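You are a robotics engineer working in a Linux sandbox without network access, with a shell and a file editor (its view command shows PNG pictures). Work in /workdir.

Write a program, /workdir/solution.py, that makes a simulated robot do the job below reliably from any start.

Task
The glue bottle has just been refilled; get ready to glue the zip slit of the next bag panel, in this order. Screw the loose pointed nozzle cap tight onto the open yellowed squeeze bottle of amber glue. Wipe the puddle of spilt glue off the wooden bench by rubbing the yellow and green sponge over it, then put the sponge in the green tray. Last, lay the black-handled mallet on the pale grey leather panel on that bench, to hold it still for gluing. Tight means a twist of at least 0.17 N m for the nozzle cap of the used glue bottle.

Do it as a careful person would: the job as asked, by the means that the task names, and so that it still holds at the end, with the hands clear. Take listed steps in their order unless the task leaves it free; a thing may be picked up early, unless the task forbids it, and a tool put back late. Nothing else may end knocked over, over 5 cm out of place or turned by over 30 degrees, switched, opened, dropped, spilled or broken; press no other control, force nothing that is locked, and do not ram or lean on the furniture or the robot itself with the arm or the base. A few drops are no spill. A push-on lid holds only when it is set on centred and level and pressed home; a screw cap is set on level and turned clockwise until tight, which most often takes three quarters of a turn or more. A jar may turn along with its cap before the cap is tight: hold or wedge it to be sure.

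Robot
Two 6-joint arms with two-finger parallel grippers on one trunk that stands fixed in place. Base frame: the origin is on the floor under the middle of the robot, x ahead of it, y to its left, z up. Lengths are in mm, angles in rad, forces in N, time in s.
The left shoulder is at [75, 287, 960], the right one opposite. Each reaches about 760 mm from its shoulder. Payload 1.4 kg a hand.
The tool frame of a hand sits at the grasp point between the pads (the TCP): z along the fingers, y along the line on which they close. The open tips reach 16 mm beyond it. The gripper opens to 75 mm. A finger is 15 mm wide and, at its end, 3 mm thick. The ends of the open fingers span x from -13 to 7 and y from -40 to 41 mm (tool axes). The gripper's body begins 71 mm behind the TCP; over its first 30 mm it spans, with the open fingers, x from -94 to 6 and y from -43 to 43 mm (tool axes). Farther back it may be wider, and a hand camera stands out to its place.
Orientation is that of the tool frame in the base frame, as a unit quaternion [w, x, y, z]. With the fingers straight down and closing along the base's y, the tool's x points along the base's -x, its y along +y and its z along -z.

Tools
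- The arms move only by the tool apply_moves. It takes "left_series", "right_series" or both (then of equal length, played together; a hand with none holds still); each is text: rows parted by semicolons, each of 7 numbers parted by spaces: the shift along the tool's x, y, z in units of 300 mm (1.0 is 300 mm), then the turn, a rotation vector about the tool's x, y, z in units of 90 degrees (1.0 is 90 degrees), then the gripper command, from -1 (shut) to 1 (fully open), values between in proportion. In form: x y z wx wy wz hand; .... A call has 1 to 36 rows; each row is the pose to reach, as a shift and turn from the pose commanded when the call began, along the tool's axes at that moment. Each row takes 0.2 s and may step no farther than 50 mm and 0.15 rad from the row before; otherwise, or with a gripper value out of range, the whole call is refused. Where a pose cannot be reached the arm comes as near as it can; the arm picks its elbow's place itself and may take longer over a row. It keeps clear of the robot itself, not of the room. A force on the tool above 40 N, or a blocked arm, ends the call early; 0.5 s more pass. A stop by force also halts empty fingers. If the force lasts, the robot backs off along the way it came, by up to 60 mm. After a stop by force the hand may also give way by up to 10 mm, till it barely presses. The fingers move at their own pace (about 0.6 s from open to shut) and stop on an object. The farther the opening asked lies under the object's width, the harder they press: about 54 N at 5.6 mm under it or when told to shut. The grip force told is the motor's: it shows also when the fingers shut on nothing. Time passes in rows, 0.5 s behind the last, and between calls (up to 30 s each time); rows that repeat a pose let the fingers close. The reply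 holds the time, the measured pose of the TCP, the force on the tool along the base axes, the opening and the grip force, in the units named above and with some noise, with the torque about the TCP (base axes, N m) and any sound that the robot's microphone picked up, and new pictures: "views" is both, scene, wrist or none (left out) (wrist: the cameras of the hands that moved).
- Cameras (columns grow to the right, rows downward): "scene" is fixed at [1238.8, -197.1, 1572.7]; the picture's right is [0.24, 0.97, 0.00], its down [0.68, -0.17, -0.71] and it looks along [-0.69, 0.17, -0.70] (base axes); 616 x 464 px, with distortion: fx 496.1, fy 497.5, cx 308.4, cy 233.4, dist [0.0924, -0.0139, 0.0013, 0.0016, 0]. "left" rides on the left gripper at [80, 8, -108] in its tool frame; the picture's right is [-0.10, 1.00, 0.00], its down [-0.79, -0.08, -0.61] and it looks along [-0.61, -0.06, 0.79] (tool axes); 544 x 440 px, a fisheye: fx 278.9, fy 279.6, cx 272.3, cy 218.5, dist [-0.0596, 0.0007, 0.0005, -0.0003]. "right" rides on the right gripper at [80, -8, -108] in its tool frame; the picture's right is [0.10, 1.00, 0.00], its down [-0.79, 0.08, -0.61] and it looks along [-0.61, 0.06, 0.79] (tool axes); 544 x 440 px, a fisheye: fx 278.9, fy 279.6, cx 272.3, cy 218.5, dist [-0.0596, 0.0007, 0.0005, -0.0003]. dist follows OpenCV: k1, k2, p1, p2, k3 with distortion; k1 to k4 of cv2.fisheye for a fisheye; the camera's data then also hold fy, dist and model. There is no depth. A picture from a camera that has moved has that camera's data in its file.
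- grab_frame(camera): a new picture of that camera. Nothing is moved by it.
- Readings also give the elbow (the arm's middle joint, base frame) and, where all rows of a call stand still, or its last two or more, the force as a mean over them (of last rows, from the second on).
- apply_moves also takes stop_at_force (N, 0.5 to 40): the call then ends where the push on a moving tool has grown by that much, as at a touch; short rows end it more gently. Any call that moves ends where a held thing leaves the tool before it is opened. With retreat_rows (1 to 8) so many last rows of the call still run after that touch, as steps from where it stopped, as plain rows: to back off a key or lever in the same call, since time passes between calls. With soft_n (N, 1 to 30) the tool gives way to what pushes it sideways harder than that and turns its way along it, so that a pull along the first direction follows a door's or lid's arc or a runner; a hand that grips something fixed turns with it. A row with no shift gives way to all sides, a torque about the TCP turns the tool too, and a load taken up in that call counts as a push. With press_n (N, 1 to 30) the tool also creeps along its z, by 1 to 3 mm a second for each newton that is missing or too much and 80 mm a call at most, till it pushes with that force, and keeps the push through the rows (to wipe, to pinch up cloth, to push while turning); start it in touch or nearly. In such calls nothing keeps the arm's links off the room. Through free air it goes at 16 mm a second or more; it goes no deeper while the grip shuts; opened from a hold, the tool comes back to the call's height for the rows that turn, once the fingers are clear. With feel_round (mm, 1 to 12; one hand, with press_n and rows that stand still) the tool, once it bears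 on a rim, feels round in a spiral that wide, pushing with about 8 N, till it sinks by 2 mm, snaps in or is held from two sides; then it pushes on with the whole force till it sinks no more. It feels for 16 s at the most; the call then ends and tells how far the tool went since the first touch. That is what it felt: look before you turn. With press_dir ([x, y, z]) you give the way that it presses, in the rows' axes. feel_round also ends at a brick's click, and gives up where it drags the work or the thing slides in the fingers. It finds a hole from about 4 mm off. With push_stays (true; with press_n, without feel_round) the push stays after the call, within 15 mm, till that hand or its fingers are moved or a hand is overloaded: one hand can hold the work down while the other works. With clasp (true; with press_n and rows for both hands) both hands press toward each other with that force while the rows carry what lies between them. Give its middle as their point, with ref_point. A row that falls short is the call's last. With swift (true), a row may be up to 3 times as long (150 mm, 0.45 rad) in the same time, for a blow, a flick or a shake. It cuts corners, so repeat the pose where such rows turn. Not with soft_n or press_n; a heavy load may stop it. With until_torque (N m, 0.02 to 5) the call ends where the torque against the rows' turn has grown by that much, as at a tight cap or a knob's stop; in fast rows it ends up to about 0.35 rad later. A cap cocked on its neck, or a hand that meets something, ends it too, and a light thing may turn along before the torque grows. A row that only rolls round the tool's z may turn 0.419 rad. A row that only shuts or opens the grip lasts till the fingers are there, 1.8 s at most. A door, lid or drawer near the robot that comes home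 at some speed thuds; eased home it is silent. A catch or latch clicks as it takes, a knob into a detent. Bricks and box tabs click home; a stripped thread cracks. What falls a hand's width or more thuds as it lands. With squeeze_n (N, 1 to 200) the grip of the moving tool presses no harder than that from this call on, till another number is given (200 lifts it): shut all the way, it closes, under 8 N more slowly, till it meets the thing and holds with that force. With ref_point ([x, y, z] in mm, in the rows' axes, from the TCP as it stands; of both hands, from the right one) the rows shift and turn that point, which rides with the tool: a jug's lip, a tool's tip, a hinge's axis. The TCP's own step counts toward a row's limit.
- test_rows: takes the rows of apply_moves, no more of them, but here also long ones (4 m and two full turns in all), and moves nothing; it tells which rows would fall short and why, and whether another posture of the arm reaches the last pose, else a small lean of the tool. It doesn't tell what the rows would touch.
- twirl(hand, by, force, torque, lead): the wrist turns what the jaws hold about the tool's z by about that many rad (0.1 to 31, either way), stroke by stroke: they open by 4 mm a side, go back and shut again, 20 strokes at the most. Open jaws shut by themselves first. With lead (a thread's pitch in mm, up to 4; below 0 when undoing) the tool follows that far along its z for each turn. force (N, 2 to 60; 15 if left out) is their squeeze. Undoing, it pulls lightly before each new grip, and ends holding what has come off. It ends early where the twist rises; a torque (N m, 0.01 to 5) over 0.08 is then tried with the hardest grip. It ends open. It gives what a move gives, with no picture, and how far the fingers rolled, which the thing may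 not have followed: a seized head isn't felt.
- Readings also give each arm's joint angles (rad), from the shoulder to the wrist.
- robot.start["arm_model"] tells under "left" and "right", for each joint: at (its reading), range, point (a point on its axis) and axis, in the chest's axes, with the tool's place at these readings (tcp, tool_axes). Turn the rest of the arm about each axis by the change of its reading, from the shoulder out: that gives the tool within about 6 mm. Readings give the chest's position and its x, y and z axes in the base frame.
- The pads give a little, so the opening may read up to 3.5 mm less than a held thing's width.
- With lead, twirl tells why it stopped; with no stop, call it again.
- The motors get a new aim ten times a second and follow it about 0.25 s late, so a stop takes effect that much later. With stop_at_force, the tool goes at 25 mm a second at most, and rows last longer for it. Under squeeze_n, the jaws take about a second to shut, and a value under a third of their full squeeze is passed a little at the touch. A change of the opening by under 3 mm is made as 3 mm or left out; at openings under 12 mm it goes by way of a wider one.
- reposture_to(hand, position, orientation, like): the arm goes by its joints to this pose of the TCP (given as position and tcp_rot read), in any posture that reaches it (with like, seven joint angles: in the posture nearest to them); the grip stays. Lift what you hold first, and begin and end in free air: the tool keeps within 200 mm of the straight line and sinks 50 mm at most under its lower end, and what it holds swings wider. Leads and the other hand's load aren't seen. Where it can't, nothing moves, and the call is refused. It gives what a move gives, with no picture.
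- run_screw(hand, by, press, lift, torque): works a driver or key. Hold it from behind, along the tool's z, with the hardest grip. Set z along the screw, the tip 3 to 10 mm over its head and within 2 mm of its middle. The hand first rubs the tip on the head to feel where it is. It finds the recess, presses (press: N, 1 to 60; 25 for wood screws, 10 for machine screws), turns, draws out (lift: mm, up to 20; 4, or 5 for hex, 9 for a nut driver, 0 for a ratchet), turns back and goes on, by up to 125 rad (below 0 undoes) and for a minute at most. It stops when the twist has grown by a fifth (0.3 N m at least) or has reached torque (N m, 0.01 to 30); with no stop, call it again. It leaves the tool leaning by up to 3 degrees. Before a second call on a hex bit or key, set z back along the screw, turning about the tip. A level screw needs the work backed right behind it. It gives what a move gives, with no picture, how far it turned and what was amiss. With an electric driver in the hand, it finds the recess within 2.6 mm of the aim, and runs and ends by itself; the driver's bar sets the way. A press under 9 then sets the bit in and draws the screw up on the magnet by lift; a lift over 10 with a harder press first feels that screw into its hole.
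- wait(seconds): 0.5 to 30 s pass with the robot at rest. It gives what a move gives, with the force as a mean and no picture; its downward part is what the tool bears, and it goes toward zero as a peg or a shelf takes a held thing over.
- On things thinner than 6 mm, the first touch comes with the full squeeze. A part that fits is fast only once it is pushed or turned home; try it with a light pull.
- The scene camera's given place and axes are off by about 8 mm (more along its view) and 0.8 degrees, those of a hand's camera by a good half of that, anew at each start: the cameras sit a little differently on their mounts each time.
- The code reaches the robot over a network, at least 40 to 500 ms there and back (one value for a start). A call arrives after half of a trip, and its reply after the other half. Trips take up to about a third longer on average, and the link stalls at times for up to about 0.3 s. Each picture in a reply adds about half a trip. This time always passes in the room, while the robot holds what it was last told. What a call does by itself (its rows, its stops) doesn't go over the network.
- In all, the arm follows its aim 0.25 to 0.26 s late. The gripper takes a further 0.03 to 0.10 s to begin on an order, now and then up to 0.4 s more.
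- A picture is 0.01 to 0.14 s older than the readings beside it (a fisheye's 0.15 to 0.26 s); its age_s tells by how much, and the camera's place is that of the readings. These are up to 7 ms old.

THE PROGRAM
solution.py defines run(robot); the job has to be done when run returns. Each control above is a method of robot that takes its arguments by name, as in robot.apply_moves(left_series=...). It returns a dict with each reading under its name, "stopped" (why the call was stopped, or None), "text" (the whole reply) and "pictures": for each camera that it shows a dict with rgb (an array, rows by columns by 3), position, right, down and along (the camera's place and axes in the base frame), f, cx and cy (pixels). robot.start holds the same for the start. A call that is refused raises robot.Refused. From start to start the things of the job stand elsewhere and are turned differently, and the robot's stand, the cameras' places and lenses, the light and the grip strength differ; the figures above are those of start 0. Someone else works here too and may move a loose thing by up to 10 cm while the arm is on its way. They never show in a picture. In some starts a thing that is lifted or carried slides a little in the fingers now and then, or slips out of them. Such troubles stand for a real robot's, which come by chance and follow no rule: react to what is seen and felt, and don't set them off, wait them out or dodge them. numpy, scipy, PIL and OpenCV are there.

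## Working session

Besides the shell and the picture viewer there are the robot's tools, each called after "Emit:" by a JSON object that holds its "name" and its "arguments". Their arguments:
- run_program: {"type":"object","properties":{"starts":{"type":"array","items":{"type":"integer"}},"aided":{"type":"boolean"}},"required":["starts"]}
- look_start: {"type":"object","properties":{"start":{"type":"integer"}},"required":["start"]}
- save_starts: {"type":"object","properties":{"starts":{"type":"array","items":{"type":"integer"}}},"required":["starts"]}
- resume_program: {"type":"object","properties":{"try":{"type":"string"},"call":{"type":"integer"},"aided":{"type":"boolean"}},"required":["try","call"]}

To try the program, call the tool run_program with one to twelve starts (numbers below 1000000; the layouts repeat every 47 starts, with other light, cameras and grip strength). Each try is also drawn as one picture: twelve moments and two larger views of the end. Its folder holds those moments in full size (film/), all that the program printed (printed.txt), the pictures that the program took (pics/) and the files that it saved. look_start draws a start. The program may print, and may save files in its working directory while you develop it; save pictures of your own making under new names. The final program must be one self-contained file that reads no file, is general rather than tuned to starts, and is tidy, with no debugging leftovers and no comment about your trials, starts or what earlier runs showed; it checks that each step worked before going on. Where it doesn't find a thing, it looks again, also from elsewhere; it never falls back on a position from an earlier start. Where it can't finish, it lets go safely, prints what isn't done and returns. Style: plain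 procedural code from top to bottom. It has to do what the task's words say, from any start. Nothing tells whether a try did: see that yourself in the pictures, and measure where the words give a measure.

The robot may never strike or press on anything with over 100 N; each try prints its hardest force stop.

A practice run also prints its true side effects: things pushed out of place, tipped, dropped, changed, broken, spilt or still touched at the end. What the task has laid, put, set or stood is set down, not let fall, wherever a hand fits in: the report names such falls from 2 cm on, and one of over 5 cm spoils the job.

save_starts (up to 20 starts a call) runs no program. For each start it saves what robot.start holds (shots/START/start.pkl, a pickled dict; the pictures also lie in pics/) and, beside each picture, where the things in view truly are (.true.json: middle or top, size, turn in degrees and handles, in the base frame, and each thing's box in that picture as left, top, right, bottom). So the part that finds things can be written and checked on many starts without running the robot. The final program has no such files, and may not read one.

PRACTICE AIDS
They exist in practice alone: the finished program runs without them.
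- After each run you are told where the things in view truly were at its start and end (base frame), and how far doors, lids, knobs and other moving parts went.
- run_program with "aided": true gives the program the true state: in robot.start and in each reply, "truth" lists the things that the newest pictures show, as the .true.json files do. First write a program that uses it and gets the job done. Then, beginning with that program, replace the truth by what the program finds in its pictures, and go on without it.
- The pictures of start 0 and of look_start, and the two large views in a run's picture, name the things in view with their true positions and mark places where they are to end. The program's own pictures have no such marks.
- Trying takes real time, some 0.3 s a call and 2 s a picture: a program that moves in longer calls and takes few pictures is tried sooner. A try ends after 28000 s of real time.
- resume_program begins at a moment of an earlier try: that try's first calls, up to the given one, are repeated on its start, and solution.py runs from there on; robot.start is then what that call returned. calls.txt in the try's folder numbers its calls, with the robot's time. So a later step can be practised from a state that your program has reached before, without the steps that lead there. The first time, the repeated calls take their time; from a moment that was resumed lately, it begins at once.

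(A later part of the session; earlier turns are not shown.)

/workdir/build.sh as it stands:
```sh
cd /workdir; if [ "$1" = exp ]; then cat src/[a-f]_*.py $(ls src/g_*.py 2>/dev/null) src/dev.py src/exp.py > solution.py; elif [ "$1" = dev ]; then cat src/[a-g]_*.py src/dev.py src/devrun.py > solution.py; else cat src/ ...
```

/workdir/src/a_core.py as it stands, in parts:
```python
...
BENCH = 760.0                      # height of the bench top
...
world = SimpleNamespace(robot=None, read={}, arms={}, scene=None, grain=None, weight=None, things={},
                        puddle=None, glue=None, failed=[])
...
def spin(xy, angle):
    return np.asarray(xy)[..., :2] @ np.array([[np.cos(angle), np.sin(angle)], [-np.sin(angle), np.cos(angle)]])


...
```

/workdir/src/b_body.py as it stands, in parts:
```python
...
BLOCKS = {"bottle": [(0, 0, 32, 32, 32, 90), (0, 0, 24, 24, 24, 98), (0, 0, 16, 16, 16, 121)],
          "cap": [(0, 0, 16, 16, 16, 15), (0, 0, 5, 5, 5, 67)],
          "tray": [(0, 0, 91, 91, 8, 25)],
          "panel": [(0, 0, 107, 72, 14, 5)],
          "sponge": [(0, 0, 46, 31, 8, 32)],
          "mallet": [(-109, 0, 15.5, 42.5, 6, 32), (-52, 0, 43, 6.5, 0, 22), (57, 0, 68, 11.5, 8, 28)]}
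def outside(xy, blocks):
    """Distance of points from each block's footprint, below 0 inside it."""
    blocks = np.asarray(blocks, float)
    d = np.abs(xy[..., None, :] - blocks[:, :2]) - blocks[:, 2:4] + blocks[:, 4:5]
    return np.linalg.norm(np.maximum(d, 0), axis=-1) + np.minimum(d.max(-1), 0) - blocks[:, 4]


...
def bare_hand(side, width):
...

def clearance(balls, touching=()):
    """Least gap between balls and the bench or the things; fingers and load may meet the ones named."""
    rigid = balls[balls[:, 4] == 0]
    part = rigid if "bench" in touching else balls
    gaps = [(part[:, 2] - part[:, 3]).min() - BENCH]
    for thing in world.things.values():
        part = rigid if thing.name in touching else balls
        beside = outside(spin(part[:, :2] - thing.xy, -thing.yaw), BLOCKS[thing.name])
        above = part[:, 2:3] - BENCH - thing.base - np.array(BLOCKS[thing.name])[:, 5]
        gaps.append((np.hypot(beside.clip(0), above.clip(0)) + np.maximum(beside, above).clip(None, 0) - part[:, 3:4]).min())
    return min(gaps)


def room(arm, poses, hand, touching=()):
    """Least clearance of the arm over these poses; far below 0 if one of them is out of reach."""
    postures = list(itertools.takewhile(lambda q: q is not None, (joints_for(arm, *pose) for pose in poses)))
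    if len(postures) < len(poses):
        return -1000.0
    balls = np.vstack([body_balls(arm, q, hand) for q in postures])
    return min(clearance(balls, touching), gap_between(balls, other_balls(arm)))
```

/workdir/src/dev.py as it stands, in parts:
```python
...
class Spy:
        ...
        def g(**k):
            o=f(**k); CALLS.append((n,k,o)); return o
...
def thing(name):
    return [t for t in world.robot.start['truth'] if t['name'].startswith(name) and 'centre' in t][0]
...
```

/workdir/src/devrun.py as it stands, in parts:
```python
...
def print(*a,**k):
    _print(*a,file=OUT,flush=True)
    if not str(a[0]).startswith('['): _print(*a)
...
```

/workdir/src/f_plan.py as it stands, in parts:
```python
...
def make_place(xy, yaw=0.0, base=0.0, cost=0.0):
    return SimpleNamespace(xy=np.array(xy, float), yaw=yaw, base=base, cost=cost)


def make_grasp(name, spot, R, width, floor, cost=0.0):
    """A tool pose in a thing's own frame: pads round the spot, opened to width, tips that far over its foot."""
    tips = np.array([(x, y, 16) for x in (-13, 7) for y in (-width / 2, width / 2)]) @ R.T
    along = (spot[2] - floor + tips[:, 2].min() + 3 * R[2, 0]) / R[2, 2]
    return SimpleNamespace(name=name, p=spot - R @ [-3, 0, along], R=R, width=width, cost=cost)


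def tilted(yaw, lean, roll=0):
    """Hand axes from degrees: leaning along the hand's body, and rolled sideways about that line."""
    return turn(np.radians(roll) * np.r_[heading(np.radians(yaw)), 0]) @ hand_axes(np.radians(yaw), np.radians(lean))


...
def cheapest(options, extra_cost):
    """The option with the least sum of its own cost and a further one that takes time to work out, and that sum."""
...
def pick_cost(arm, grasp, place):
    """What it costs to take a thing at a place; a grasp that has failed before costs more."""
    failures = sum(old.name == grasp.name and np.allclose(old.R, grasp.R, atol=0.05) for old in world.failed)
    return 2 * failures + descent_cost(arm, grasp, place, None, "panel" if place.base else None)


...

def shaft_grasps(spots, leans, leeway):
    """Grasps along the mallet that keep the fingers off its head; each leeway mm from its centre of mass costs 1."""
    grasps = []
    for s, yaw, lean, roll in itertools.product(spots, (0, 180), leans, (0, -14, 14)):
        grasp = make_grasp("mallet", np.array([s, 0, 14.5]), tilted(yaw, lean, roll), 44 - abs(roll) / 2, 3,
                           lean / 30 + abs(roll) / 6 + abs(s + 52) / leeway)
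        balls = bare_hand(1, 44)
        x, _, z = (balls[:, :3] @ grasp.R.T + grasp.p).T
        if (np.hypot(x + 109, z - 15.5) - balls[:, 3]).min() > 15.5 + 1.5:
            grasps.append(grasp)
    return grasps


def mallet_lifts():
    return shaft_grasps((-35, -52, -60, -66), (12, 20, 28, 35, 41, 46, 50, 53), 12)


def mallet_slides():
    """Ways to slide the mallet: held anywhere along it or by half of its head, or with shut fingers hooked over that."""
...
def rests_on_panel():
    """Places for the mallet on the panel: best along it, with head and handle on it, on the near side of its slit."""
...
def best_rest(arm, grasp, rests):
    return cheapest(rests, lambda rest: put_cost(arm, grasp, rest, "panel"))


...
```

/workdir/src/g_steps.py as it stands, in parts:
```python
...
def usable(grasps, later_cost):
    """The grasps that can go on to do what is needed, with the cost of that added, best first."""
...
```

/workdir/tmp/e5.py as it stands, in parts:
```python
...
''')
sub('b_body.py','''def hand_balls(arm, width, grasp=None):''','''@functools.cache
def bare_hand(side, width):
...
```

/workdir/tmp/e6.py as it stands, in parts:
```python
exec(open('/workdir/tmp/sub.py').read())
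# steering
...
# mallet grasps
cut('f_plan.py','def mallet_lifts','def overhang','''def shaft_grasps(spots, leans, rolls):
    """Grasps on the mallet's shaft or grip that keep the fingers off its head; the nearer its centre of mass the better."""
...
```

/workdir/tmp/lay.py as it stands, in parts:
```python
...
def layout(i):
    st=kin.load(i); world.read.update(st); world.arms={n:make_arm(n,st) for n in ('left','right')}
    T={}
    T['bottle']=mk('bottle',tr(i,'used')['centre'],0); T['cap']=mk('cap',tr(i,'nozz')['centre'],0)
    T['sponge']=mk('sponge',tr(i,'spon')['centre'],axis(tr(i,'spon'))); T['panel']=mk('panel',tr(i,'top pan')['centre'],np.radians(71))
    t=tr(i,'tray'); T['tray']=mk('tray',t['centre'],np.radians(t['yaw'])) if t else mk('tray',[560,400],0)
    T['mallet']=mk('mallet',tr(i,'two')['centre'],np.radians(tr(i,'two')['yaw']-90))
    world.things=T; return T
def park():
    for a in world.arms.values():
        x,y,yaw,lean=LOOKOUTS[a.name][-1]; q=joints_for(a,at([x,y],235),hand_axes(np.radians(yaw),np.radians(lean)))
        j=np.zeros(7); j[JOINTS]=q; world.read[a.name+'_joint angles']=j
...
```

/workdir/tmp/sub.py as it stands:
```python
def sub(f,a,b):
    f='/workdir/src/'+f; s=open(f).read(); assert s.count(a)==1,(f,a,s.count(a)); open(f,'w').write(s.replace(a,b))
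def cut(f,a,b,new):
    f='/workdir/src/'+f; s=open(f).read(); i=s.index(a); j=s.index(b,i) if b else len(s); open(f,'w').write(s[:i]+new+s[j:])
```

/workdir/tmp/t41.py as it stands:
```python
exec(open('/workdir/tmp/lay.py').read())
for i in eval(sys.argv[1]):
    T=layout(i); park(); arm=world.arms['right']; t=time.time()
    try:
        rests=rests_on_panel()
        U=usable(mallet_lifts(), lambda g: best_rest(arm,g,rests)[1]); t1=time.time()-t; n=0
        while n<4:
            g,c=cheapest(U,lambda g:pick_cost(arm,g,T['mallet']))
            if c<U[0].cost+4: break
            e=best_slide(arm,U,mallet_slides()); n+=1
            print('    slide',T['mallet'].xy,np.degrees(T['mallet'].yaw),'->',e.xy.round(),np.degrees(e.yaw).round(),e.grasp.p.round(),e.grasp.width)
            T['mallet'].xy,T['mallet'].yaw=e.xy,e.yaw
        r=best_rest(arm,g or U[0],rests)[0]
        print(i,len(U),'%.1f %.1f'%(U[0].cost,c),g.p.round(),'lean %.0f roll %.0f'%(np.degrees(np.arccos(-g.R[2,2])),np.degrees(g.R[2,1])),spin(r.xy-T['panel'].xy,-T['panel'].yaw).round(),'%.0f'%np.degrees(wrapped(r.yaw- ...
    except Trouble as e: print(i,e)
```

```bash
cd /workdir && cat > tmp/t62.py <<'E'
exec(open('/workdir/tmp/lay.py').read())
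T=layout(int(sys.argv[1])); park(); arm=world.arms['right']
T['cap'].xy=T['bottle'].xy; T['cap'].base=106
print({n:t.xy for n,t in T.items()})
rests=rests_on_panel(); U=usable(mallet_lifts(), lambda g: best_rest(arm,g,rests)[1])
print([(g.p.round().tolist(),round(g.cost,1)) for g in U])
m=T['mallet']; S=mallet_slides()
print([(g.p.round().tolist(),g.R[:,2].round(1).tolist(),round(g.cost+c,1)) for g in S for c in [pick_cost(arm,g,m)] if c<np.inf])
del T['mallet']
for dx,dy in ((0,0),(-50,0),(-100,0),(-40,-40),(-80,-80),(0,-60),(40,-50),(0,60),(-40,40)):
    print((dx,dy),' '.join('%d:%.0f'%(np.degrees(m.yaw)+t,c-U[0].cost) for t in range(-180,181,20) for c in [cheapest(U,lambda g:pick_cost(arm,g,make_place(m.xy+[dx,dy],m.yaw+np.radians(t))))[1]] if c<np.inf))
E
python tmp/t62.py 6
```

```text
{'bottle': array([ 482., -109.]), 'cap': array([ 482., -109.]), 'sponge': array([468., 143.]), 'panel': array([700.,  14.]), 'tray': array([552., 323.]), 'mallet': array([ 624., -309.])}
[([-66.0, 2.0, 23.0], np.float64(5.5)), ([-67.0, 2.0, 23.0], np.float64(5.6)), ([-74.0, 2.0, 23.0], np.float64(6.2)), ([-21.0, -2.0, 23.0], np.float64(7.5)), ([-72.0, 2.0, 24.0], np.float64(7.6)), ([-50.0, 2.0, 23.0], np.float64(7.7)), ([-51.0, 2.0, 22.0], np.float64(7.8)), ([-37.0, -2.0, 23.0], np.float64(8.0)), ([-64.0, 2.0, 24.0], np.float64(8.0)), ([-20.0, -2.0, 23.0], np.float64(8.4)), ([-70.0, 0.0, 19.0], np.float64(8.4)), ([-62.0, 0.0, 18.0], np.float64(8.5)), ([-25.0, -0.0, 18.0], np.float64(8.6)), ([-36.0, -2.0, 22.0], np.float64(8.7)), ([-70.0, 0.0, 18.0], np.float64(8.7)), ([-69.0, 0.0, 19.0], np.float64(8.8)), ([-19.0, -2.0, 22.0], np.float64(8.8)), ([-38.0, -2.0, 23.0], np.float64(8.9)), ([-75.0, 0.0, 19.0], np.float64(9.2)), ([-49.0, 2.0, 23.0], np.float64(9.6)), ([-25.0, -0.0, 19.0],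 np.float64(9.7)), ([-62.0, 0.0, 19.0], np.float64(9.7)), ([-44.0, -2.0, 22.0], np.float64(10.0))]
[([-65.0, -2.0, 24.0], [-0.3, 0.2, -0.9], 3.2), ([-63.0, -2.0, 24.0], [-0.5, 0.2, -0.9], 3.5), ([-61.0, -2.0, 24.0], [-0.6, 0.2, -0.8], 3.8), ([-59.0, -2.0, 23.0], [-0.7, 0.2, -0.7], np.float64(7.1)), ([-56.0, -2.0, 24.0], [-0.3, 0.2, -0.9], 3.1), ([-54.0, -2.0, 24.0], [-0.5, 0.2, -0.9], 3.4), ([-52.0, -2.0, 24.0], [-0.6, 0.2, -0.8], 3.7), ([-50.0, -2.0, 23.0], [-0.7, 0.2, -0.7], np.float64(7.0)), ([-48.0, -2.0, 24.0], [-0.3, 0.2, -0.9], 3.0), ([-46.0, -2.0, 24.0], [-0.5, 0.2, -0.9], 3.3), ([-44.0, -2.0, 24.0], [-0.6, 0.2, -0.8], 3.6), ([-42.0, -2.0, 23.0], [-0.7, 0.2, -0.7], np.float64(6.9)), ([-38.0, -2.0, 24.0], [-0.3, 0.2, -0.9], 3.1), ([-36.0, -2.0, 24.0], [-0.5, 0.2, -0.9], 3.4), ([-34.0, -2.0, 24.0], [-0.6, 0.2, -0.8], 3.6), ([-32.0, -2.0, 23.0], [-0.7, 0.2, -0.7], np.float64(7.0)), ([-10.0, -2.0, 24.0], [-0.2, 0.2, -1.0], 3.1), ([-8.0, -2.0, 24.0], [-0.3, 0.2, -0.9], 3.5), ([-6.0, -2.0, 24.0], [-0.5, 0.2, -0.9], 3.7), ([-7.0, -0.0, 20.0], [-0.6, 0.0, -0.8], np.float64(2.3)), ([-4.0, -2.0, 24.0], [-0.6, 0.2, -0.8], 4.0), ([-2.0, -2.0, 23.0], [-0.7, 0.2, -0.7], np.float64(6.7)), ([20.0, -2.0, 24.0], [0.2, 0.2, -1.0], 3.6), ([30.0, -2.0, 24.0], [-0.2, 0.2, -1.0], 3.6), ([32.0, -2.0, 24.0], [-0.3, 0.2, -0.9], 4.0), ([34.0, -2.0, 24.0], [-0.5, 0.2, -0.9], 4.2), ([33.0, -0.0, 20.0], [-0.6, 0.0, -0.8], 2.2), ([36.0, -2.0, 24.0], [-0.6, 0.2, -0.8], 4.5), ([34.0, -0.0, 19.0], [-0.7, 0.0, -0.7], 2.4), ([38.0, -2.0, 23.0], [-0.7, 0.2, -0.7], 4.7), ([35.0, -0.0, 19.0], [-0.8, 0.0, -0.6], np.float64(4.8)), ([40.0, -2.0, 23.0], [-0.8, 0.2, -0.6], np.float64(6.0)), ([55.0, -2.0, 24.0], [0.2, 0.2, -1.0], 4.1), ([65.0, -2.0, 24.0], [-0.2, 0.2, -1.0], 4.1), ([67.0, -2.0, 24.0], [-0.3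, 0.2, -0.9], 4.4), ([67.0, -0.0, 20.0], [-0.5, 0.0, -0.9], 2.3), ([69.0, -2.0, 24.0], [-0.5, 0.2, -0.9], 4.7), ([68.0, -0.0, 20.0], [-0.6, 0.0, -0.8], 2.6), ([71.0, -2.0, 24.0], [-0.6, 0.2, -0.8], 4.9), ([69.0, -0.0, 19.0], [-0.7, 0.0, -0.7], 2.8), ([73.0, -2.0, 23.0], [-0.7, 0.2, -0.7], 5.2), ([70.0, -0.0, 19.0], [-0.8, 0.0, -0.6], np.float64(5.2)), ([75.0, -2.0, 23.0], [-0.8, 0.2, -0.6], np.float64(6.4)), ([90.0, -2.0, 24.0], [0.2, 0.2, -1.0], 4.5), ([88.0, -2.0, 24.0], [0.3, 0.2, -0.9], 4.8), ([100.0, -2.0, 24.0], [-0.2, 0.2, -1.0], 4.5), ([100.0, -0.0, 20.0], [-0.3, 0.0, -0.9], 2.5), ([102.0, -2.0, 24.0], [-0.3, 0.2, -0.9], 4.8), ([102.0, -0.0, 20.0], [-0.5, 0.0, -0.9], 2.8), ([104.0, -2.0, 24.0], [-0.5, 0.2, -0.9], 5.1), ([103.0, -0.0, 20.0], [-0.6, 0.0, -0.8], 3.0), ([106.0, -2.0, 24.0], [-0.6, 0.2, -0.8], 5.4), ([104.0, -0.0, 19.0], [-0.7, 0.0, -0.7], 3.3), ([108.0, -2.0, 23.0], [-0.7, 0.2, -0.7], 5.6), ([105.0, -0.0, 19.0], [-0.8, 0.0, -0.6], np.float64(5.7)), ([110.0, -2.0, 23.0], [-0.8, 0.2, -0.6], np.float64(6.9))]
(0, 0) -296:0 -236:6 -216:2 -196:2 -176:2 -156:2 -136:2 -116:2 -96:2 -36:0 -16:0 3:0 23:0 43:0 63:0
(-50, 0) -296:0 -276:2 -256:6 -236:2 -216:2 -196:2 -176:2 -156:2 -136:2 -116:2 -96:2 -36:0 -16:0 3:0 23:0 43:0 63:0
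(-100, 0) -296:0 -276:2 -256:3 -236:2 -216:2 -196:2 -176:2 -156:2 -136:2 -116:2 -96:2 -56:4 -36:0 -16:0 3:0 23:0 43:0 63:0
(-40, -40) -296:0 -256:6 -236:2 -216:2 -196:2 -176:2 -156:2 -136:2 -116:2 -96:2 -56:3 -36:0 -16:0 3:0 23:0 43:0 63:0
(-80, -80) -296:0 -276:6 -256:2 -236:2 -216:2 -196:2 -176:2 -156:2 -136:2 -116:2 -96:3 -76:4 -56:0 -36:0 -16:0 3:0 23:0 43:0 63:0
(0, -60) -296:0 -256:6 -236:3 -216:2 -196:2 -176:2 -156:2 -136:2 -116:2 -56:1 -36:0 -16:0 3:0 23:0 43:0 63:0
(40, -50) -296:0 -236:6 -216:2 -196:2 -176:2 -156:2 -136:2 -116:2 -56:4 -36:0 -16:0 3:0 23:0 43:0 63:0
(0, 60) -296:0 -276:0 -216:3 -196:2 -176:2 -156:2 -136:2 -116:2 -96:2 -16:0 3:0 23:0 43:0 63:0
(-40, 40) -296:0 -276:0 -256:7 -236:5 -216:2 -196:2 -176:2 -156:2 -136:2 -116:2 -96:2 -36:4 -16:0 3:0 23:0 43:0 63:0
```

```bash
cd /workdir && python - <<'E'
exec(open('/workdir/tmp/sub.py').read())
cut('b_body.py','def clearance','def room','''def gap_to(balls, thing):
    beside = outside(spin(balls[:, :2] - thing.xy, -thing.yaw), BLOCKS[thing.name])
    above = balls[:, 2:3] - BENCH - thing.base - np.array(BLOCKS[thing.name])[:, 5]
    return (np.hypot(beside.clip(0), above.clip(0)) + np.maximum(beside, above).clip(None, 0) - balls[:, 3:4]).min()


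def clearance(balls, touching=()):
    """Least gap between balls and the bench or the things; fingers and load may meet the ones named."""
    rigid = balls[balls[:, 4] == 0]
    part = rigid if "bench" in touching else balls
    return min([(part[:, 2] - part[:, 3]).min() - BENCH]
               + [gap_to(rigid if thing.name in touching else balls, thing) for thing in world.things.values()])


''')
cut('f_plan.py','def shaft_grasps','def mallet_lifts','''def shaft_grasps(spots, leans, leeway):
    """Grasps along the mallet that keep the fingers off its head and the camera off its handle.

    Each leeway mm from its centre of mass costs 1.
    """
    grasps, mallet = [], SimpleNamespace(name="mallet", xy=np.zeros(2), yaw=0.0, base=-BENCH)
    for s, yaw, lean, roll in itertools.product(spots, (0, 180), leans, (0, -14, 14)):
        grasp = make_grasp("mallet", np.array([s, 0, 14.5]), tilted(yaw, lean, roll), 44 - abs(roll) / 2, 3,
                           lean / 30 + abs(roll) / 6 + abs(s + 52) / leeway)
        balls = bare_hand(-1, 44).copy()
        balls[:, :3] = balls[:, :3] @ grasp.R.T + grasp.p
        off_head = (np.hypot(balls[:, 0] + 109, balls[:, 2] - 15.5) - balls[:, 3]).min() - 15.5
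        if off_head > 1.5 and gap_to(balls[balls[:, 4] == 0], mallet) > 10:
            grasps.append(grasp)
    return grasps


''')
E
sed -i "s/T=layout(i); park(); arm/T=layout(i); T['cap'].xy=T['bottle'].xy; T['cap'].base=106; park(); arm/" tmp/t41.py
(timeout 560 python tmp/t41.py "range(0,47,2)" > tmp/t41a.txt 2>&1 & timeout 560 python tmp/t41.py "range(1,47,2)" > tmp/t41b.txt 2>&1; wait); cat tmp/t41a.txt tmp/t41b.txt | cut -c1-130
```

```text
    slide [ 715. -285.] -250.00000000000003 -> [ 715. -285.] -310.0 [-109.   33.   19.] 54
0 3 9.2 11.1 [-72.   2.  24.] lean 43 roll -14 [10. 20.] 0 -8 2.2s 2.9s
    slide [ 798. -305.] 27.0 -> [ 757. -276.] 27.0 [-76.   2.  23.] 37.0
2 9 7.6 9.5 [-72.   2.  24.] lean 43 roll -14 [10. 20.] 0 -8 1.9s 2.8s
4 13 4.7 6.6 [-72.   2.  24.] lean 43 roll -14 [20. 10.] 0 -18 1.8s 1.8s
    slide [ 624. -309.] -116.00000000000001 -> [ 583. -337.] -36.0 [20. -2. 24.] 37.0
6 9 7.6 9.5 [-72.   2.  24.] lean 43 roll -14 [10. 20.] 0 -8 2.0s 5.6s
8 37 1.5 3.8 [-41.  -2.  24.] lean 37 roll -14 [-40.  10.] -180 -17 1.5s 1.5s
    slide [ 828. -248.] 21.0 -> [ 778. -251.] 21.0 [-99.  22.  40.] 0
10 9 7.8 9.7 [-72.   2.  24.] lean 43 roll -14 [10. 20.] 0 -8 2.0s 2.6s
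12 37 1.5 3.3 [-61.   0.  19.] lean 46 roll 0 [30. 10.] 0 -22 1.4s 1.5s
    slide [ 618. -212.] -219.00000000000003 -> [ 546. -281.] -279.0 [-47.  -0.  20.] 44.0
14 15 3.7 5.6 [-64.   2.  24.] lean 43 roll -14 [30. 10.] 0 -22 1.8s 4.8s
16 65 0.9 0.9 [-59.   0.  20.] lean 28 roll 0 [30. 10.] 0 -22 1.4s 1.4s
    slide [ 579. -247.] -246.00000000000003 -> [ 567. -295.] -286.0 [-40.  -0.  20.] 44.0
18 25 2.4 4.2 [-61.   0.  19.] lean 46 roll 0 [30. -4.] -8 -21 1.8s 4.9s
20 37 1.5 3.3 [-61.   0.  19.] lean 46 roll 0 [30. 10.] 0 -22 1.4s 1.5s
    slide [ 660. -305.] -143.0 -> [ 660. -305.] -163.0 [-7. -0. 20.] 44.0
    slide [ 660. -305.] -163.0 -> [ 660. -305.] -183.0 [-7. -0. 20.] 44.0
    slide [ 660. -305.] -183.00000000000003 -> [ 560. -304.] -283.0 [-34.   2.  24.] 37.0
22 19 1.9 3.7 [-61.   0.  19.] lean 46 roll 0 [30. -4.] -8 -21 2.2s 16.8s
24 69 0.9 0.9 [-59.   0.  20.] lean 28 roll 0 [30. 10.] 0 -22 1.0s 1.0s
26 15 3.7 6.9 [-61.   0.  19.] lean 46 roll 0 [20.  7.] -8 -10 1.8s 1.8s
    slide [ 603. -505.] -102.0 -> [ 603. -505.] -62.0 [-109.  -30.   20.] 54
28 9 4.7 6.6 [-72.   2.  24.] lean 43 roll -14 [20. 10.] 0 -18 2.1s 3.0s
30 49 1.2 1.4 [-60.   0.  20.] lean 35 roll 0 [30. 10.] 0 -22 1.4s 1.4s
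32 15 3.7 5.6 [-64.   2.  24.] lean 43 roll -14 [30. 10.] 0 -22 1.8s 1.8s
34 25 1.9 3.7 [-61.   0.  19.] lean 46 roll 0 [20. 10.] 0 -18 1.6s 1.7s
36 34 1.4 2.5 [-60.   0.  20.] lean 41 roll 0 [30. 10.] 0 -22 1.4s 1.4s
    slide [ 653. -306.] -146.0 -> [ 523. -213.] -66.0 [99. -0. 20.] 44.0
38 25 1.9 3.7 [-61.   0.  19.] lean 46 roll 0 [20. 10.] 0 -18 1.6s 6.1s
    slide [ 731. -274.] -29.000000000000004 -> [ 691. -304.] -9.0 [-109.  -31.   20.] 54
40 8 7.6 9.5 [-72.   2.  24.] lean 43 roll -14 [10. 20.] 0 -8 1.9s 3.1s
42 52 1.2 1.4 [-60.   0.  20.] lean 35 roll 0 [30. 10.] 0 -22 1.1s 1.2s
44 52 1.2 1.4 [-60.   0.  20.] lean 35 roll 0 [30. 10.] 0 -22 1.1s 1.1s
    slide [ 668. -350.] 77.0 -> [ 668. -350.] 57.0 [-109.   31.   20.] 54
46 10 4.7 6.6 [-72.   2.  24.] lean 43 roll -14 [20. 10.] 0 -18 1.9s 3.2s
1 52 1.2 1.4 [-60.   0.  20.] lean 35 roll 0 [30. 10.] 0 -22 1.2s 1.2s
3 37 1.5 3.3 [-61.   0.  19.] lean 46 roll 0 [30. 10.] 0 -22 1.4s 1.4s
    slide [ 675. -235.] 83.0 -> [ 675. -235.] 63.0 [-109.   31.   20.] 54
5 25 1.9 3.7 [-61.   0.  19.] lean 46 roll 0 [20. 10.] 0 -18 1.6s 4.0s
7 25 1.9 3.7 [-61.   0.  19.] lean 46 roll 0 [20. 10.] 0 -18 1.6s 1.6s
    slide [ 799. -340.] -47.0 -> [ 749. -337.] -27.0 [-109.  -33.   19.] 54
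9 24 1.9 3.7 [-61.   0.  19.] lean 46 roll 0 [20. 10.] 0 -18 1.7s 2.6s
11 25 1.9 3.7 [-61.   0.  19.] lean 46 roll 0 [20. 10.] 0 -18 1.6s 1.6s
    slide [ 647. -332.] -124.0 -> [ 647. -332.] -64.0 [-109.  -33.   19.] 54
13 25 1.9 3.7 [-61.   0.  19.] lean 46 roll 0 [20. 10.] 0 -18 1.6s 4.0s
    slide [ 680. -283.] -267.0 -> [ 664. -330.] -307.0 [-109.   32.   20.] 54
15 37 1.5 3.3 [-61.   0.  19.] lean 46 roll 0 [30. 10.] 0 -22 1.4s 4.2s
17 34 1.4 2.5 [-60.   0.  20.] lean 41 roll 0 [30. 10.] 0 -22 1.4s 1.4s
19 68 0.9 0.9 [-59.   0.  20.] lean 28 roll 0 [30. 10.] 0 -22 1.1s 1.1s
21 15 3.7 5.7 [-61.   0.  19.] lean 46 roll 0 [20.  7.] -8 -10 1.8s 1.8s
    slide [ 697. -235.] -22.0 -> [ 697. -235.] -2.0 [-23.   0.  20.] 44.0
23 13 3.7 5.6 [-64.   2.  24.] lean 43 roll -14 [30. 10.] 0 -22 1.9s 3.6s
25 25 1.9 3.7 [-61.   0.  19.] lean 46 roll 0 [20. 10.] 0 -18 1.6s 1.6s
    slide [ 649. -524.] -90.0 -> [ 649. -524.] -70.0 [-109.  -31.   20.] 54
27 11 9.6 11.4 [-75.   0.  19.] lean 46 roll 0 [18. -8.] -24 1 2.0s 2.9s
    slide [ 821. -299.] -6.000000000000001 -> [ 771. -299.] -6.0 [-99. -22.  40.] 0
29 15 3.7 5.6 [-64.   2.  24.] lean 43 roll -14 [30. 10.] 0 -22 1.8s 2.7s
    slide [ 620. -314.] -111.0 -> [ 580. -284.] -71.0 [-20.  -2.  24.] 37.0
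31 25 1.9 3.7 [-61.   0.  19.] lean 46 roll 0 [ 37. -26.] -24 -17 1.6s 6.0s
33 25 2.4 6.2 [-24.  -2.  24.] lean 37 roll -14 [-40.  26.] 172 -18 1.6s 1.6s
35 51 1.2 3.0 [-59.   2.  24.] lean 24 roll -14 [30. 10.] 0 -22 1.4s 1.4s
    slide [ 533. -339.] -94.0 -> [ 533. -339.] -54.0 [-59.   0.  20.] 44.0
37 24 1.9 3.7 [-61.   0.  19.] lean 46 roll 0 [20. 10.] 0 -18 1.8s 3.3s
39 52 1.2 2.7 [-44.  -0.  20.] lean 35 roll 0 [-38.  21.] 164 -20 1.2s 1.2s
41 52 1.2 2.7 [-44.  -0.  20.] lean 35 roll 0 [-38.  21.] 164 -20 1.2s 1.2s
43 15 3.7 5.6 [-64.   2.  24.] lean 43 roll -14 [30. 10.] 0 -22 1.8s 1.8s
45 51 1.2 1.4 [-60.   0.  20.] lean 35 roll 0 [30. 10.] 0 -22 1.2s 1.2s
```

```bash
cd /workdir && sed -i 's/mallet) > 10:/mallet) > 7:/' src/f_plan.py && (timeout 560 python tmp/t41.py "(0,6,22,29,38)" > tmp/t41a.txt 2>&1 & timeout 560 python tmp/t41.py "(10,27,2,40,14,31)" > tmp/t41b.txt 2>&1; wait); cat tmp/t41a.txt tmp/t41b.txt | cut -c1-130; sh build.sh dev
cat > tmp/mem.sh <<'E'
while true; do echo "$(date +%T) $(free -m | awk '/Mem/{print $3,$7}') $(ps -eo rss,pcpu,comm --sort=-rss | sed -n 2,7p | awk '{printf "%d/%s/%s ",$1/1024,$2,$3}')"; sleep 20; done
E
nohup sh tmp/mem.sh > tmp/mem.txt 2>&1 &
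```

```text
    slide [ 715. -285.] -250.00000000000003 -> [ 715. -285.] -310.0 [-109.   33.   19.] 54
0 4 7.9 10.5 [-66.   2.  23.] lean 48 roll -14 [20. 20.] 0 -12 2.6s 3.4s
    slide [ 624. -309.] -116.00000000000001 -> [ 583. -337.] -36.0 [20. -2. 24.] 37.0
6 11 5.5 8.1 [-66.   2.  23.] lean 48 roll -14 [30.  6.] -8 -11 2.1s 5.5s
    slide [ 660. -305.] -143.0 -> [ 660. -305.] -163.0 [-7. -0. 20.] 44.0
    slide [ 660. -305.] -163.0 -> [ 660. -305.] -183.0 [-7. -0. 20.] 44.0
    slide [ 660. -305.] -183.00000000000003 -> [ 560. -304.] -283.0 [-34.   2.  24.] 37.0
22 26 1.9 3.7 [-61.   0.  19.] lean 46 roll 0 [30. -4.] -8 -21 2.4s 17.7s
    slide [ 821. -299.] -6.000000000000001 -> [ 771. -299.] -6.0 [-73.   0.  19.] 44.0
29 22 3.7 5.6 [-64.   2.  24.] lean 43 roll -14 [30. 10.] 0 -22 2.0s 3.1s
    slide [ 653. -306.] -146.0 -> [ 523. -213.] -66.0 [99. -0. 20.] 44.0
38 32 1.9 3.7 [-61.   0.  19.] lean 46 roll 0 [20. 10.] 0 -18 1.9s 7.0s
    slide [ 828. -248.] 21.0 -> [ 778. -251.] 21.0 [-99.  22.  40.] 0
10 12 5.5 8.1 [-66.   2.  23.] lean 48 roll -14 [30.  6.] -8 -11 2.1s 3.0s
    slide [ 649. -524.] -90.0 -> [ 649. -524.] -50.0 [-109.  -31.   20.] 54
27 12 6.4 9.0 [-66.   2.  23.] lean 48 roll -14 [29. -8.] -16 -12 2.2s 3.2s
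2 12 5.5 8.1 [-66.   2.  23.] lean 48 roll -14 [30.  6.] -8 -11 2.0s 2.0s
    slide [ 731. -274.] -29.000000000000004 -> [ 691. -304.] -9.0 [-109.  -31.   20.] 54
40 11 5.5 8.1 [-66.   2.  23.] lean 48 roll -14 [30.  6.] -8 -11 2.1s 3.5s
    slide [ 618. -212.] -219.00000000000003 -> [ 546. -281.] -279.0 [-47.  -0.  20.] 44.0
14 22 3.7 5.6 [-64.   2.  24.] lean 43 roll -14 [30. 10.] 0 -22 2.0s 5.3s
    slide [ 620. -314.] -111.0 -> [ 580. -284.] -71.0 [-20.  -2.  24.] 37.0
31 32 1.9 3.7 [-61.   0.  19.] lean 46 roll 0 [ 37. -26.] -24 -17 1.9s 6.8s
```

Emit:
{"name": "run_program", "arguments": {"starts": [141,143,146,147,151,163], "aided": true}}

```text
start 141: the program ran to its end; ended at 552 s after 302 calls; force stops 0; side effects: none; picture: runs/027_start141/film.png
truly, at the start (base frame, mm): used glue bottle middle [550.0, -141.0, 819.0], turned 105.0 degrees; sponge middle [460.0, 117.0, 776.0]; tray for finished tags top [506.0, 354.0, 763.0], turned -68.0 degrees; two-faced mallet middle [715.0, -285.0, 772.0], turned -160.0 degrees; top panel of the left pile middle [700.0, 14.0, 763.0], its own corners [[661.0, 128.0, 764.0], [599.0, -53.0, 762.0], [724.0, -96.0, 763.0], [786.0, 86.0, 762.0]], 100% lying open; nozzle cap of the used glue bottle middle [490.0, -310.0, 793.0], turned -90.0 degrees; tray for finished tags middle [506.0, 354.0, 772.0], turned -68.0 degrees
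truly, at the end (base frame, mm): used glue bottle middle [548.0, -142.0, 819.0], turned 99.0 degrees; sponge middle [506.0, 353.0, 780.0]; tray for finished tags top [506.0, 354.0, 763.0], turned -68.0 degrees; two-faced mallet middle [715.0, -285.0, 772.0], turned -160.0 degrees; top panel of the left pile middle [700.0, 14.0, 763.0], its own corners [[661.0, 128.0, 764.0], [599.0, -53.0, 762.0], [724.0, -96.0, 763.0], [786.0, 86.0, 762.0]], 100% lying open; tray for finished tags middle [506.0, 354.0, 772.0], turned -68.0 degrees; nozzle cap of the used glue bottle middle [548.0, -142.0, 898.0], turned 167.0 degrees; glue brush middle [535.0, -726.0, 765.0], turned -87.0 degrees; lid of the glue pot middle [560.0, -800.0, 818.0], turned -90.0 degrees; glue pot middle [560.0, -800.0, 791.0], turned -90.0 degrees
the right hand has no way to grasp the mallet; trying again
the right hand has no way to grasp the mallet; trying again
the right hand has no way to grasp the mallet; trying again
the right hand has no way to grasp the mallet; trying again
the right hand has no way to grasp the mallet; giving up
Stopped because the right hand has no way to grasp the mallet. Not done: laying the mallet on the panel.

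start 143: the program ran to its end; ended at 432 s after 251 calls; force stops 0; side effects: none; picture: runs/027_start143/film.png
truly, at the start (base frame, mm): used glue bottle middle [542.0, -230.0, 819.0], turned 33.0 degrees; sponge middle [535.0, 203.0, 776.0]; tray for finished tags top [561.0, 402.0, 763.0], turned -161.0 degrees; two-faced mallet middle [798.0, -305.0, 772.0], turned 117.0 degrees; top panel of the left pile middle [700.0, 14.0, 763.0], its own corners [[661.0, 128.0, 764.0], [599.0, -53.0, 762.0], [724.0, -96.0, 763.0], [786.0, 86.0, 762.0]], 100% lying open; nozzle cap of the used glue bottle middle [490.0, -310.0, 793.0], turned -90.0 degrees; glue brush middle [535.0, -726.0, 765.0], turned -87.0 degrees
truly, at the end (base frame, mm): used glue bottle middle [539.0, -235.0, 819.0], turned 28.0 degrees; sponge middle [559.0, 401.0, 780.0]; tray for finished tags top [561.0, 402.0, 763.0], turned -161.0 degrees; two-faced mallet middle [694.0, 39.0, 773.0], turned 161.0 degrees; top panel of the left pile middle [701.0, 14.0, 761.0], its own corners [[660.0, 129.0, 761.0], [601.0, -54.0, 761.0], [726.0, -95.0, 761.0], [786.0, 87.0, 761.0]], 100% lying open; nozzle cap of the used glue bottle middle [539.0, -235.0, 898.0], turned -177.0 degrees; tray for finished tags middle [561.0, 402.0, 772.0], turned -161.0 degrees; glue brush middle [535.0, -726.0, 765.0], turned -87.0 degrees; lid of the glue pot middle [560.0, -800.0, 818.0], turned -90.0 degrees; glue pot middle [560.0, -800.0, 791.0], turned -90.0 degrees
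Done: cap tight, spill wiped, sponge in the tray, mallet on the panel.

start 146: the program ran to its end; ended at 428 s after 253 calls; force stops 0; side effects: none; picture: runs/027_start146/film.png
truly, at the start (base frame, mm): used glue bottle middle [454.0, -116.0, 819.0], turned -24.0 degrees; sponge middle [416.0, 145.0, 776.0]; tray for finished tags top [595.0, 323.0, 763.0], turned 7.0 degrees; two-faced mallet middle [675.0, -235.0, 772.0], turned 173.0 degrees; top panel of the left pile middle [650.0, 14.0, 763.0], its own corners [[611.0, 128.0, 764.0], [549.0, -53.0, 762.0], [674.0, -96.0, 763.0], [736.0, 86.0, 762.0]], 100% lying open; nozzle cap of the used glue bottle middle [440.0, -310.0, 793.0], turned -90.0 degrees; glue brush middle [485.0, -726.0, 765.0], turned -87.0 degrees; lid of the glue pot middle [510.0, -800.0, 818.0], turned -90.0 degrees
truly, at the end (base frame, mm): used glue bottle middle [454.0, -118.0, 819.0], turned -26.0 degrees; sponge middle [592.0, 321.0, 780.0]; tray for finished tags top [595.0, 323.0, 763.0], turned 7.0 degrees; two-faced mallet middle [639.0, 35.0, 773.0], turned 162.0 degrees; top panel of the left pile middle [649.0, 13.0, 761.0], its own corners [[610.0, 128.0, 761.0], [548.0, -53.0, 761.0], [673.0, -96.0, 761.0], [736.0, 85.0, 761.0]], 100% lying open; tray for finished tags middle [595.0, 323.0, 772.0], turned 7.0 degrees; nozzle cap of the used glue bottle middle [454.0, -118.0, 898.0], turned -138.0 degrees; glue brush middle [485.0, -726.0, 765.0], turned -87.0 degrees; lid of the glue pot middle [510.0, -800.0, 818.0], turned -90.0 degrees; pencil middle [730.0, 410.0, 764.0], turned -80.0 degrees; glue pot middle [510.0, -800.0, 791.0], turned -90.0 degrees; nozzle cap of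 the new glue bottle middle [650.0, -800.0, 898.0], turned -70.0 degrees
truly, parts that move: drying fan speed dial turns from 0 (shut) to 120 (open) degrees: 0 at the start, 0 to 0 on the way, 0 at the end
Done: cap tight, spill wiped, sponge in the tray, mallet on the panel.

start 147: the program ran to its end; ended at 451 s after 265 calls; force stops 0; side effects: none; picture: runs/027_start147/film.png
truly, at the start (base frame, mm): used glue bottle middle [482.0, -109.0, 819.0], turned 61.0 degrees; sponge middle [468.0, 143.0, 776.0]; tray for finished tags top [552.0, 323.0, 763.0], turned 99.0 degrees; two-faced mallet middle [624.0, -309.0, 772.0], turned -26.0 degrees; top panel of the left pile middle [700.0, 14.0, 763.0], its own corners [[661.0, 128.0, 764.0], [599.0, -53.0, 762.0], [724.0, -96.0, 763.0], [786.0, 86.0, 762.0]], 100% lying open; nozzle cap of the used glue bottle middle [490.0, -310.0, 793.0], turned -90.0 degrees
truly, at the end (base frame, mm): used glue bottle middle [481.0, -108.0, 819.0], turned 60.0 degrees; sponge middle [550.0, 322.0, 780.0]; tray for finished tags top [552.0, 323.0, 763.0], turned 99.0 degrees; two-faced mallet middle [694.0, 35.0, 773.0], turned 152.0 degrees; top panel of the left pile middle [701.0, 15.0, 761.0], its own corners [[661.0, 129.0, 762.0], [600.0, -52.0, 761.0], [725.0, -95.0, 761.0], [786.0, 87.0, 761.0]], 100% lying open; tray for finished tags middle [552.0, 323.0, 772.0], turned 99.0 degrees; nozzle cap of the used glue bottle middle [481.0, -108.0, 898.0], turned -147.0 degrees; glue brush middle [535.0, -726.0, 765.0], turned -87.0 degrees; lid of the glue pot middle [560.0, -800.0, 818.0], turned -90.0 degrees
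Done: cap tight, spill wiped, sponge in the tray, mallet on the panel.

start 151: the program ran to its end; ended at 489 s after 282 calls; force stops 0; side effects: none; picture: runs/027_start151/film.png
truly, at the start (base frame, mm): used glue bottle middle [549.0, -225.0, 819.0], turned -128.0 degrees; sponge middle [477.0, 214.0, 776.0]; tray for finished tags top [479.0, 400.0, 763.0], turned 84.0 degrees; two-faced mallet middle [828.0, -248.0, 772.0], turned 111.0 degrees; top panel of the left pile middle [700.0, 14.0, 763.0], its own corners [[661.0, 128.0, 764.0], [599.0, -53.0, 762.0], [724.0, -96.0, 763.0], [786.0, 86.0, 762.0]], 100% lying open; nozzle cap of the used glue bottle middle [490.0, -310.0, 793.0], turned -90.0 degrees; glue brush middle [535.0, -726.0, 765.0], turned -87.0 degrees
truly, at the end (base frame, mm): used glue bottle middle [546.0, -227.0, 819.0], turned -128.0 degrees; sponge middle [472.0, 398.0, 780.0]; tray for finished tags top [479.0, 400.0, 763.0], turned 84.0 degrees; two-faced mallet middle [693.0, 42.0, 773.0], turned 160.0 degrees; top panel of the left pile middle [701.0, 14.0, 761.0], its own corners [[662.0, 129.0, 761.0], [599.0, -52.0, 761.0], [724.0, -96.0, 761.0], [787.0, 85.0, 761.0]], 100% lying open; tray for finished tags middle [479.0, 400.0, 772.0], turned 84.0 degrees; nozzle cap of the used glue bottle middle [546.0, -227.0, 898.0], turned -172.0 degrees; glue brush middle [535.0, -726.0, 765.0], turned -87.0 degrees; lid of the glue pot middle [560.0, -800.0, 818.0], turned -90.0 degrees; glue pot middle [560.0, -800.0, 791.0], turned -90.0 degrees
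Done: cap tight, spill wiped, sponge in the tray, mallet on the panel.

start 163: the program ran to its end; ended at 1338 s after 752 calls; force stops 0; side effects: none; picture: runs/027_start163/film.png
truly, at the start (base frame, mm): used glue bottle middle [506.0, -132.0, 819.0], turned 3.0 degrees; sponge middle [404.0, 117.0, 776.0]; tray for finished tags top [459.0, 365.0, 763.0], turned 69.0 degrees; two-faced mallet middle [660.0, -305.0, 772.0], turned -53.0 degrees; top panel of the left pile middle [650.0, 14.0, 763.0], its own corners [[611.0, 128.0, 764.0], [549.0, -53.0, 762.0], [674.0, -96.0, 763.0], [736.0, 86.0, 762.0]], 100% lying open; nozzle cap of the used glue bottle middle [440.0, -310.0, 793.0], turned -90.0 degrees; glue brush middle [485.0, -726.0, 765.0], turned -87.0 degrees; tray for finished tags middle [459.0, 365.0, 772.0], turned 69.0 degrees; lid of the glue pot middle [510.0, -800.0, 818.0], turned -90.0 degrees
truly, at the end (base frame, mm): used glue bottle middle [509.0, -132.0, 819.0], turned 2.0 degrees; sponge middle [457.0, 365.0, 780.0]; tray for finished tags top [459.0, 365.0, 763.0], turned 69.0 degrees; two-faced mallet middle [528.0, -333.0, 772.0], turned 167.0 degrees; top panel of the left pile middle [650.0, 14.0, 763.0], its own corners [[611.0, 128.0, 764.0], [549.0, -53.0, 762.0], [674.0, -96.0, 763.0], [736.0, 86.0, 762.0]], 100% lying open; tray for finished tags middle [459.0, 365.0, 772.0], turned 69.0 degrees; nozzle cap of the used glue bottle middle [509.0, -132.0, 898.0], turned -170.0 degrees; glue brush middle [485.0, -726.0, 765.0], turned -87.0 degrees; lid of the glue pot middle [510.0, -800.0, 818.0], turned -90.0 degrees; pencil middle [730.0, 410.0, 764.0], turned -80.0 degrees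; glue pot middle [510.0, -800.0, 791.0], turned -90.0 degrees
the fingers met something on the way down to the mallet; trying again
the mallet could not be slid to where it can be lifted; trying again
the mallet could not be slid to where it can be lifted; trying again
the mallet could not be slid to where it can be lifted; trying again
the mallet could not be slid to where it can be lifted; giving up
Stopped because the mallet could not be slid to where it can be lifted. Not done: laying the mallet on the panel.
```

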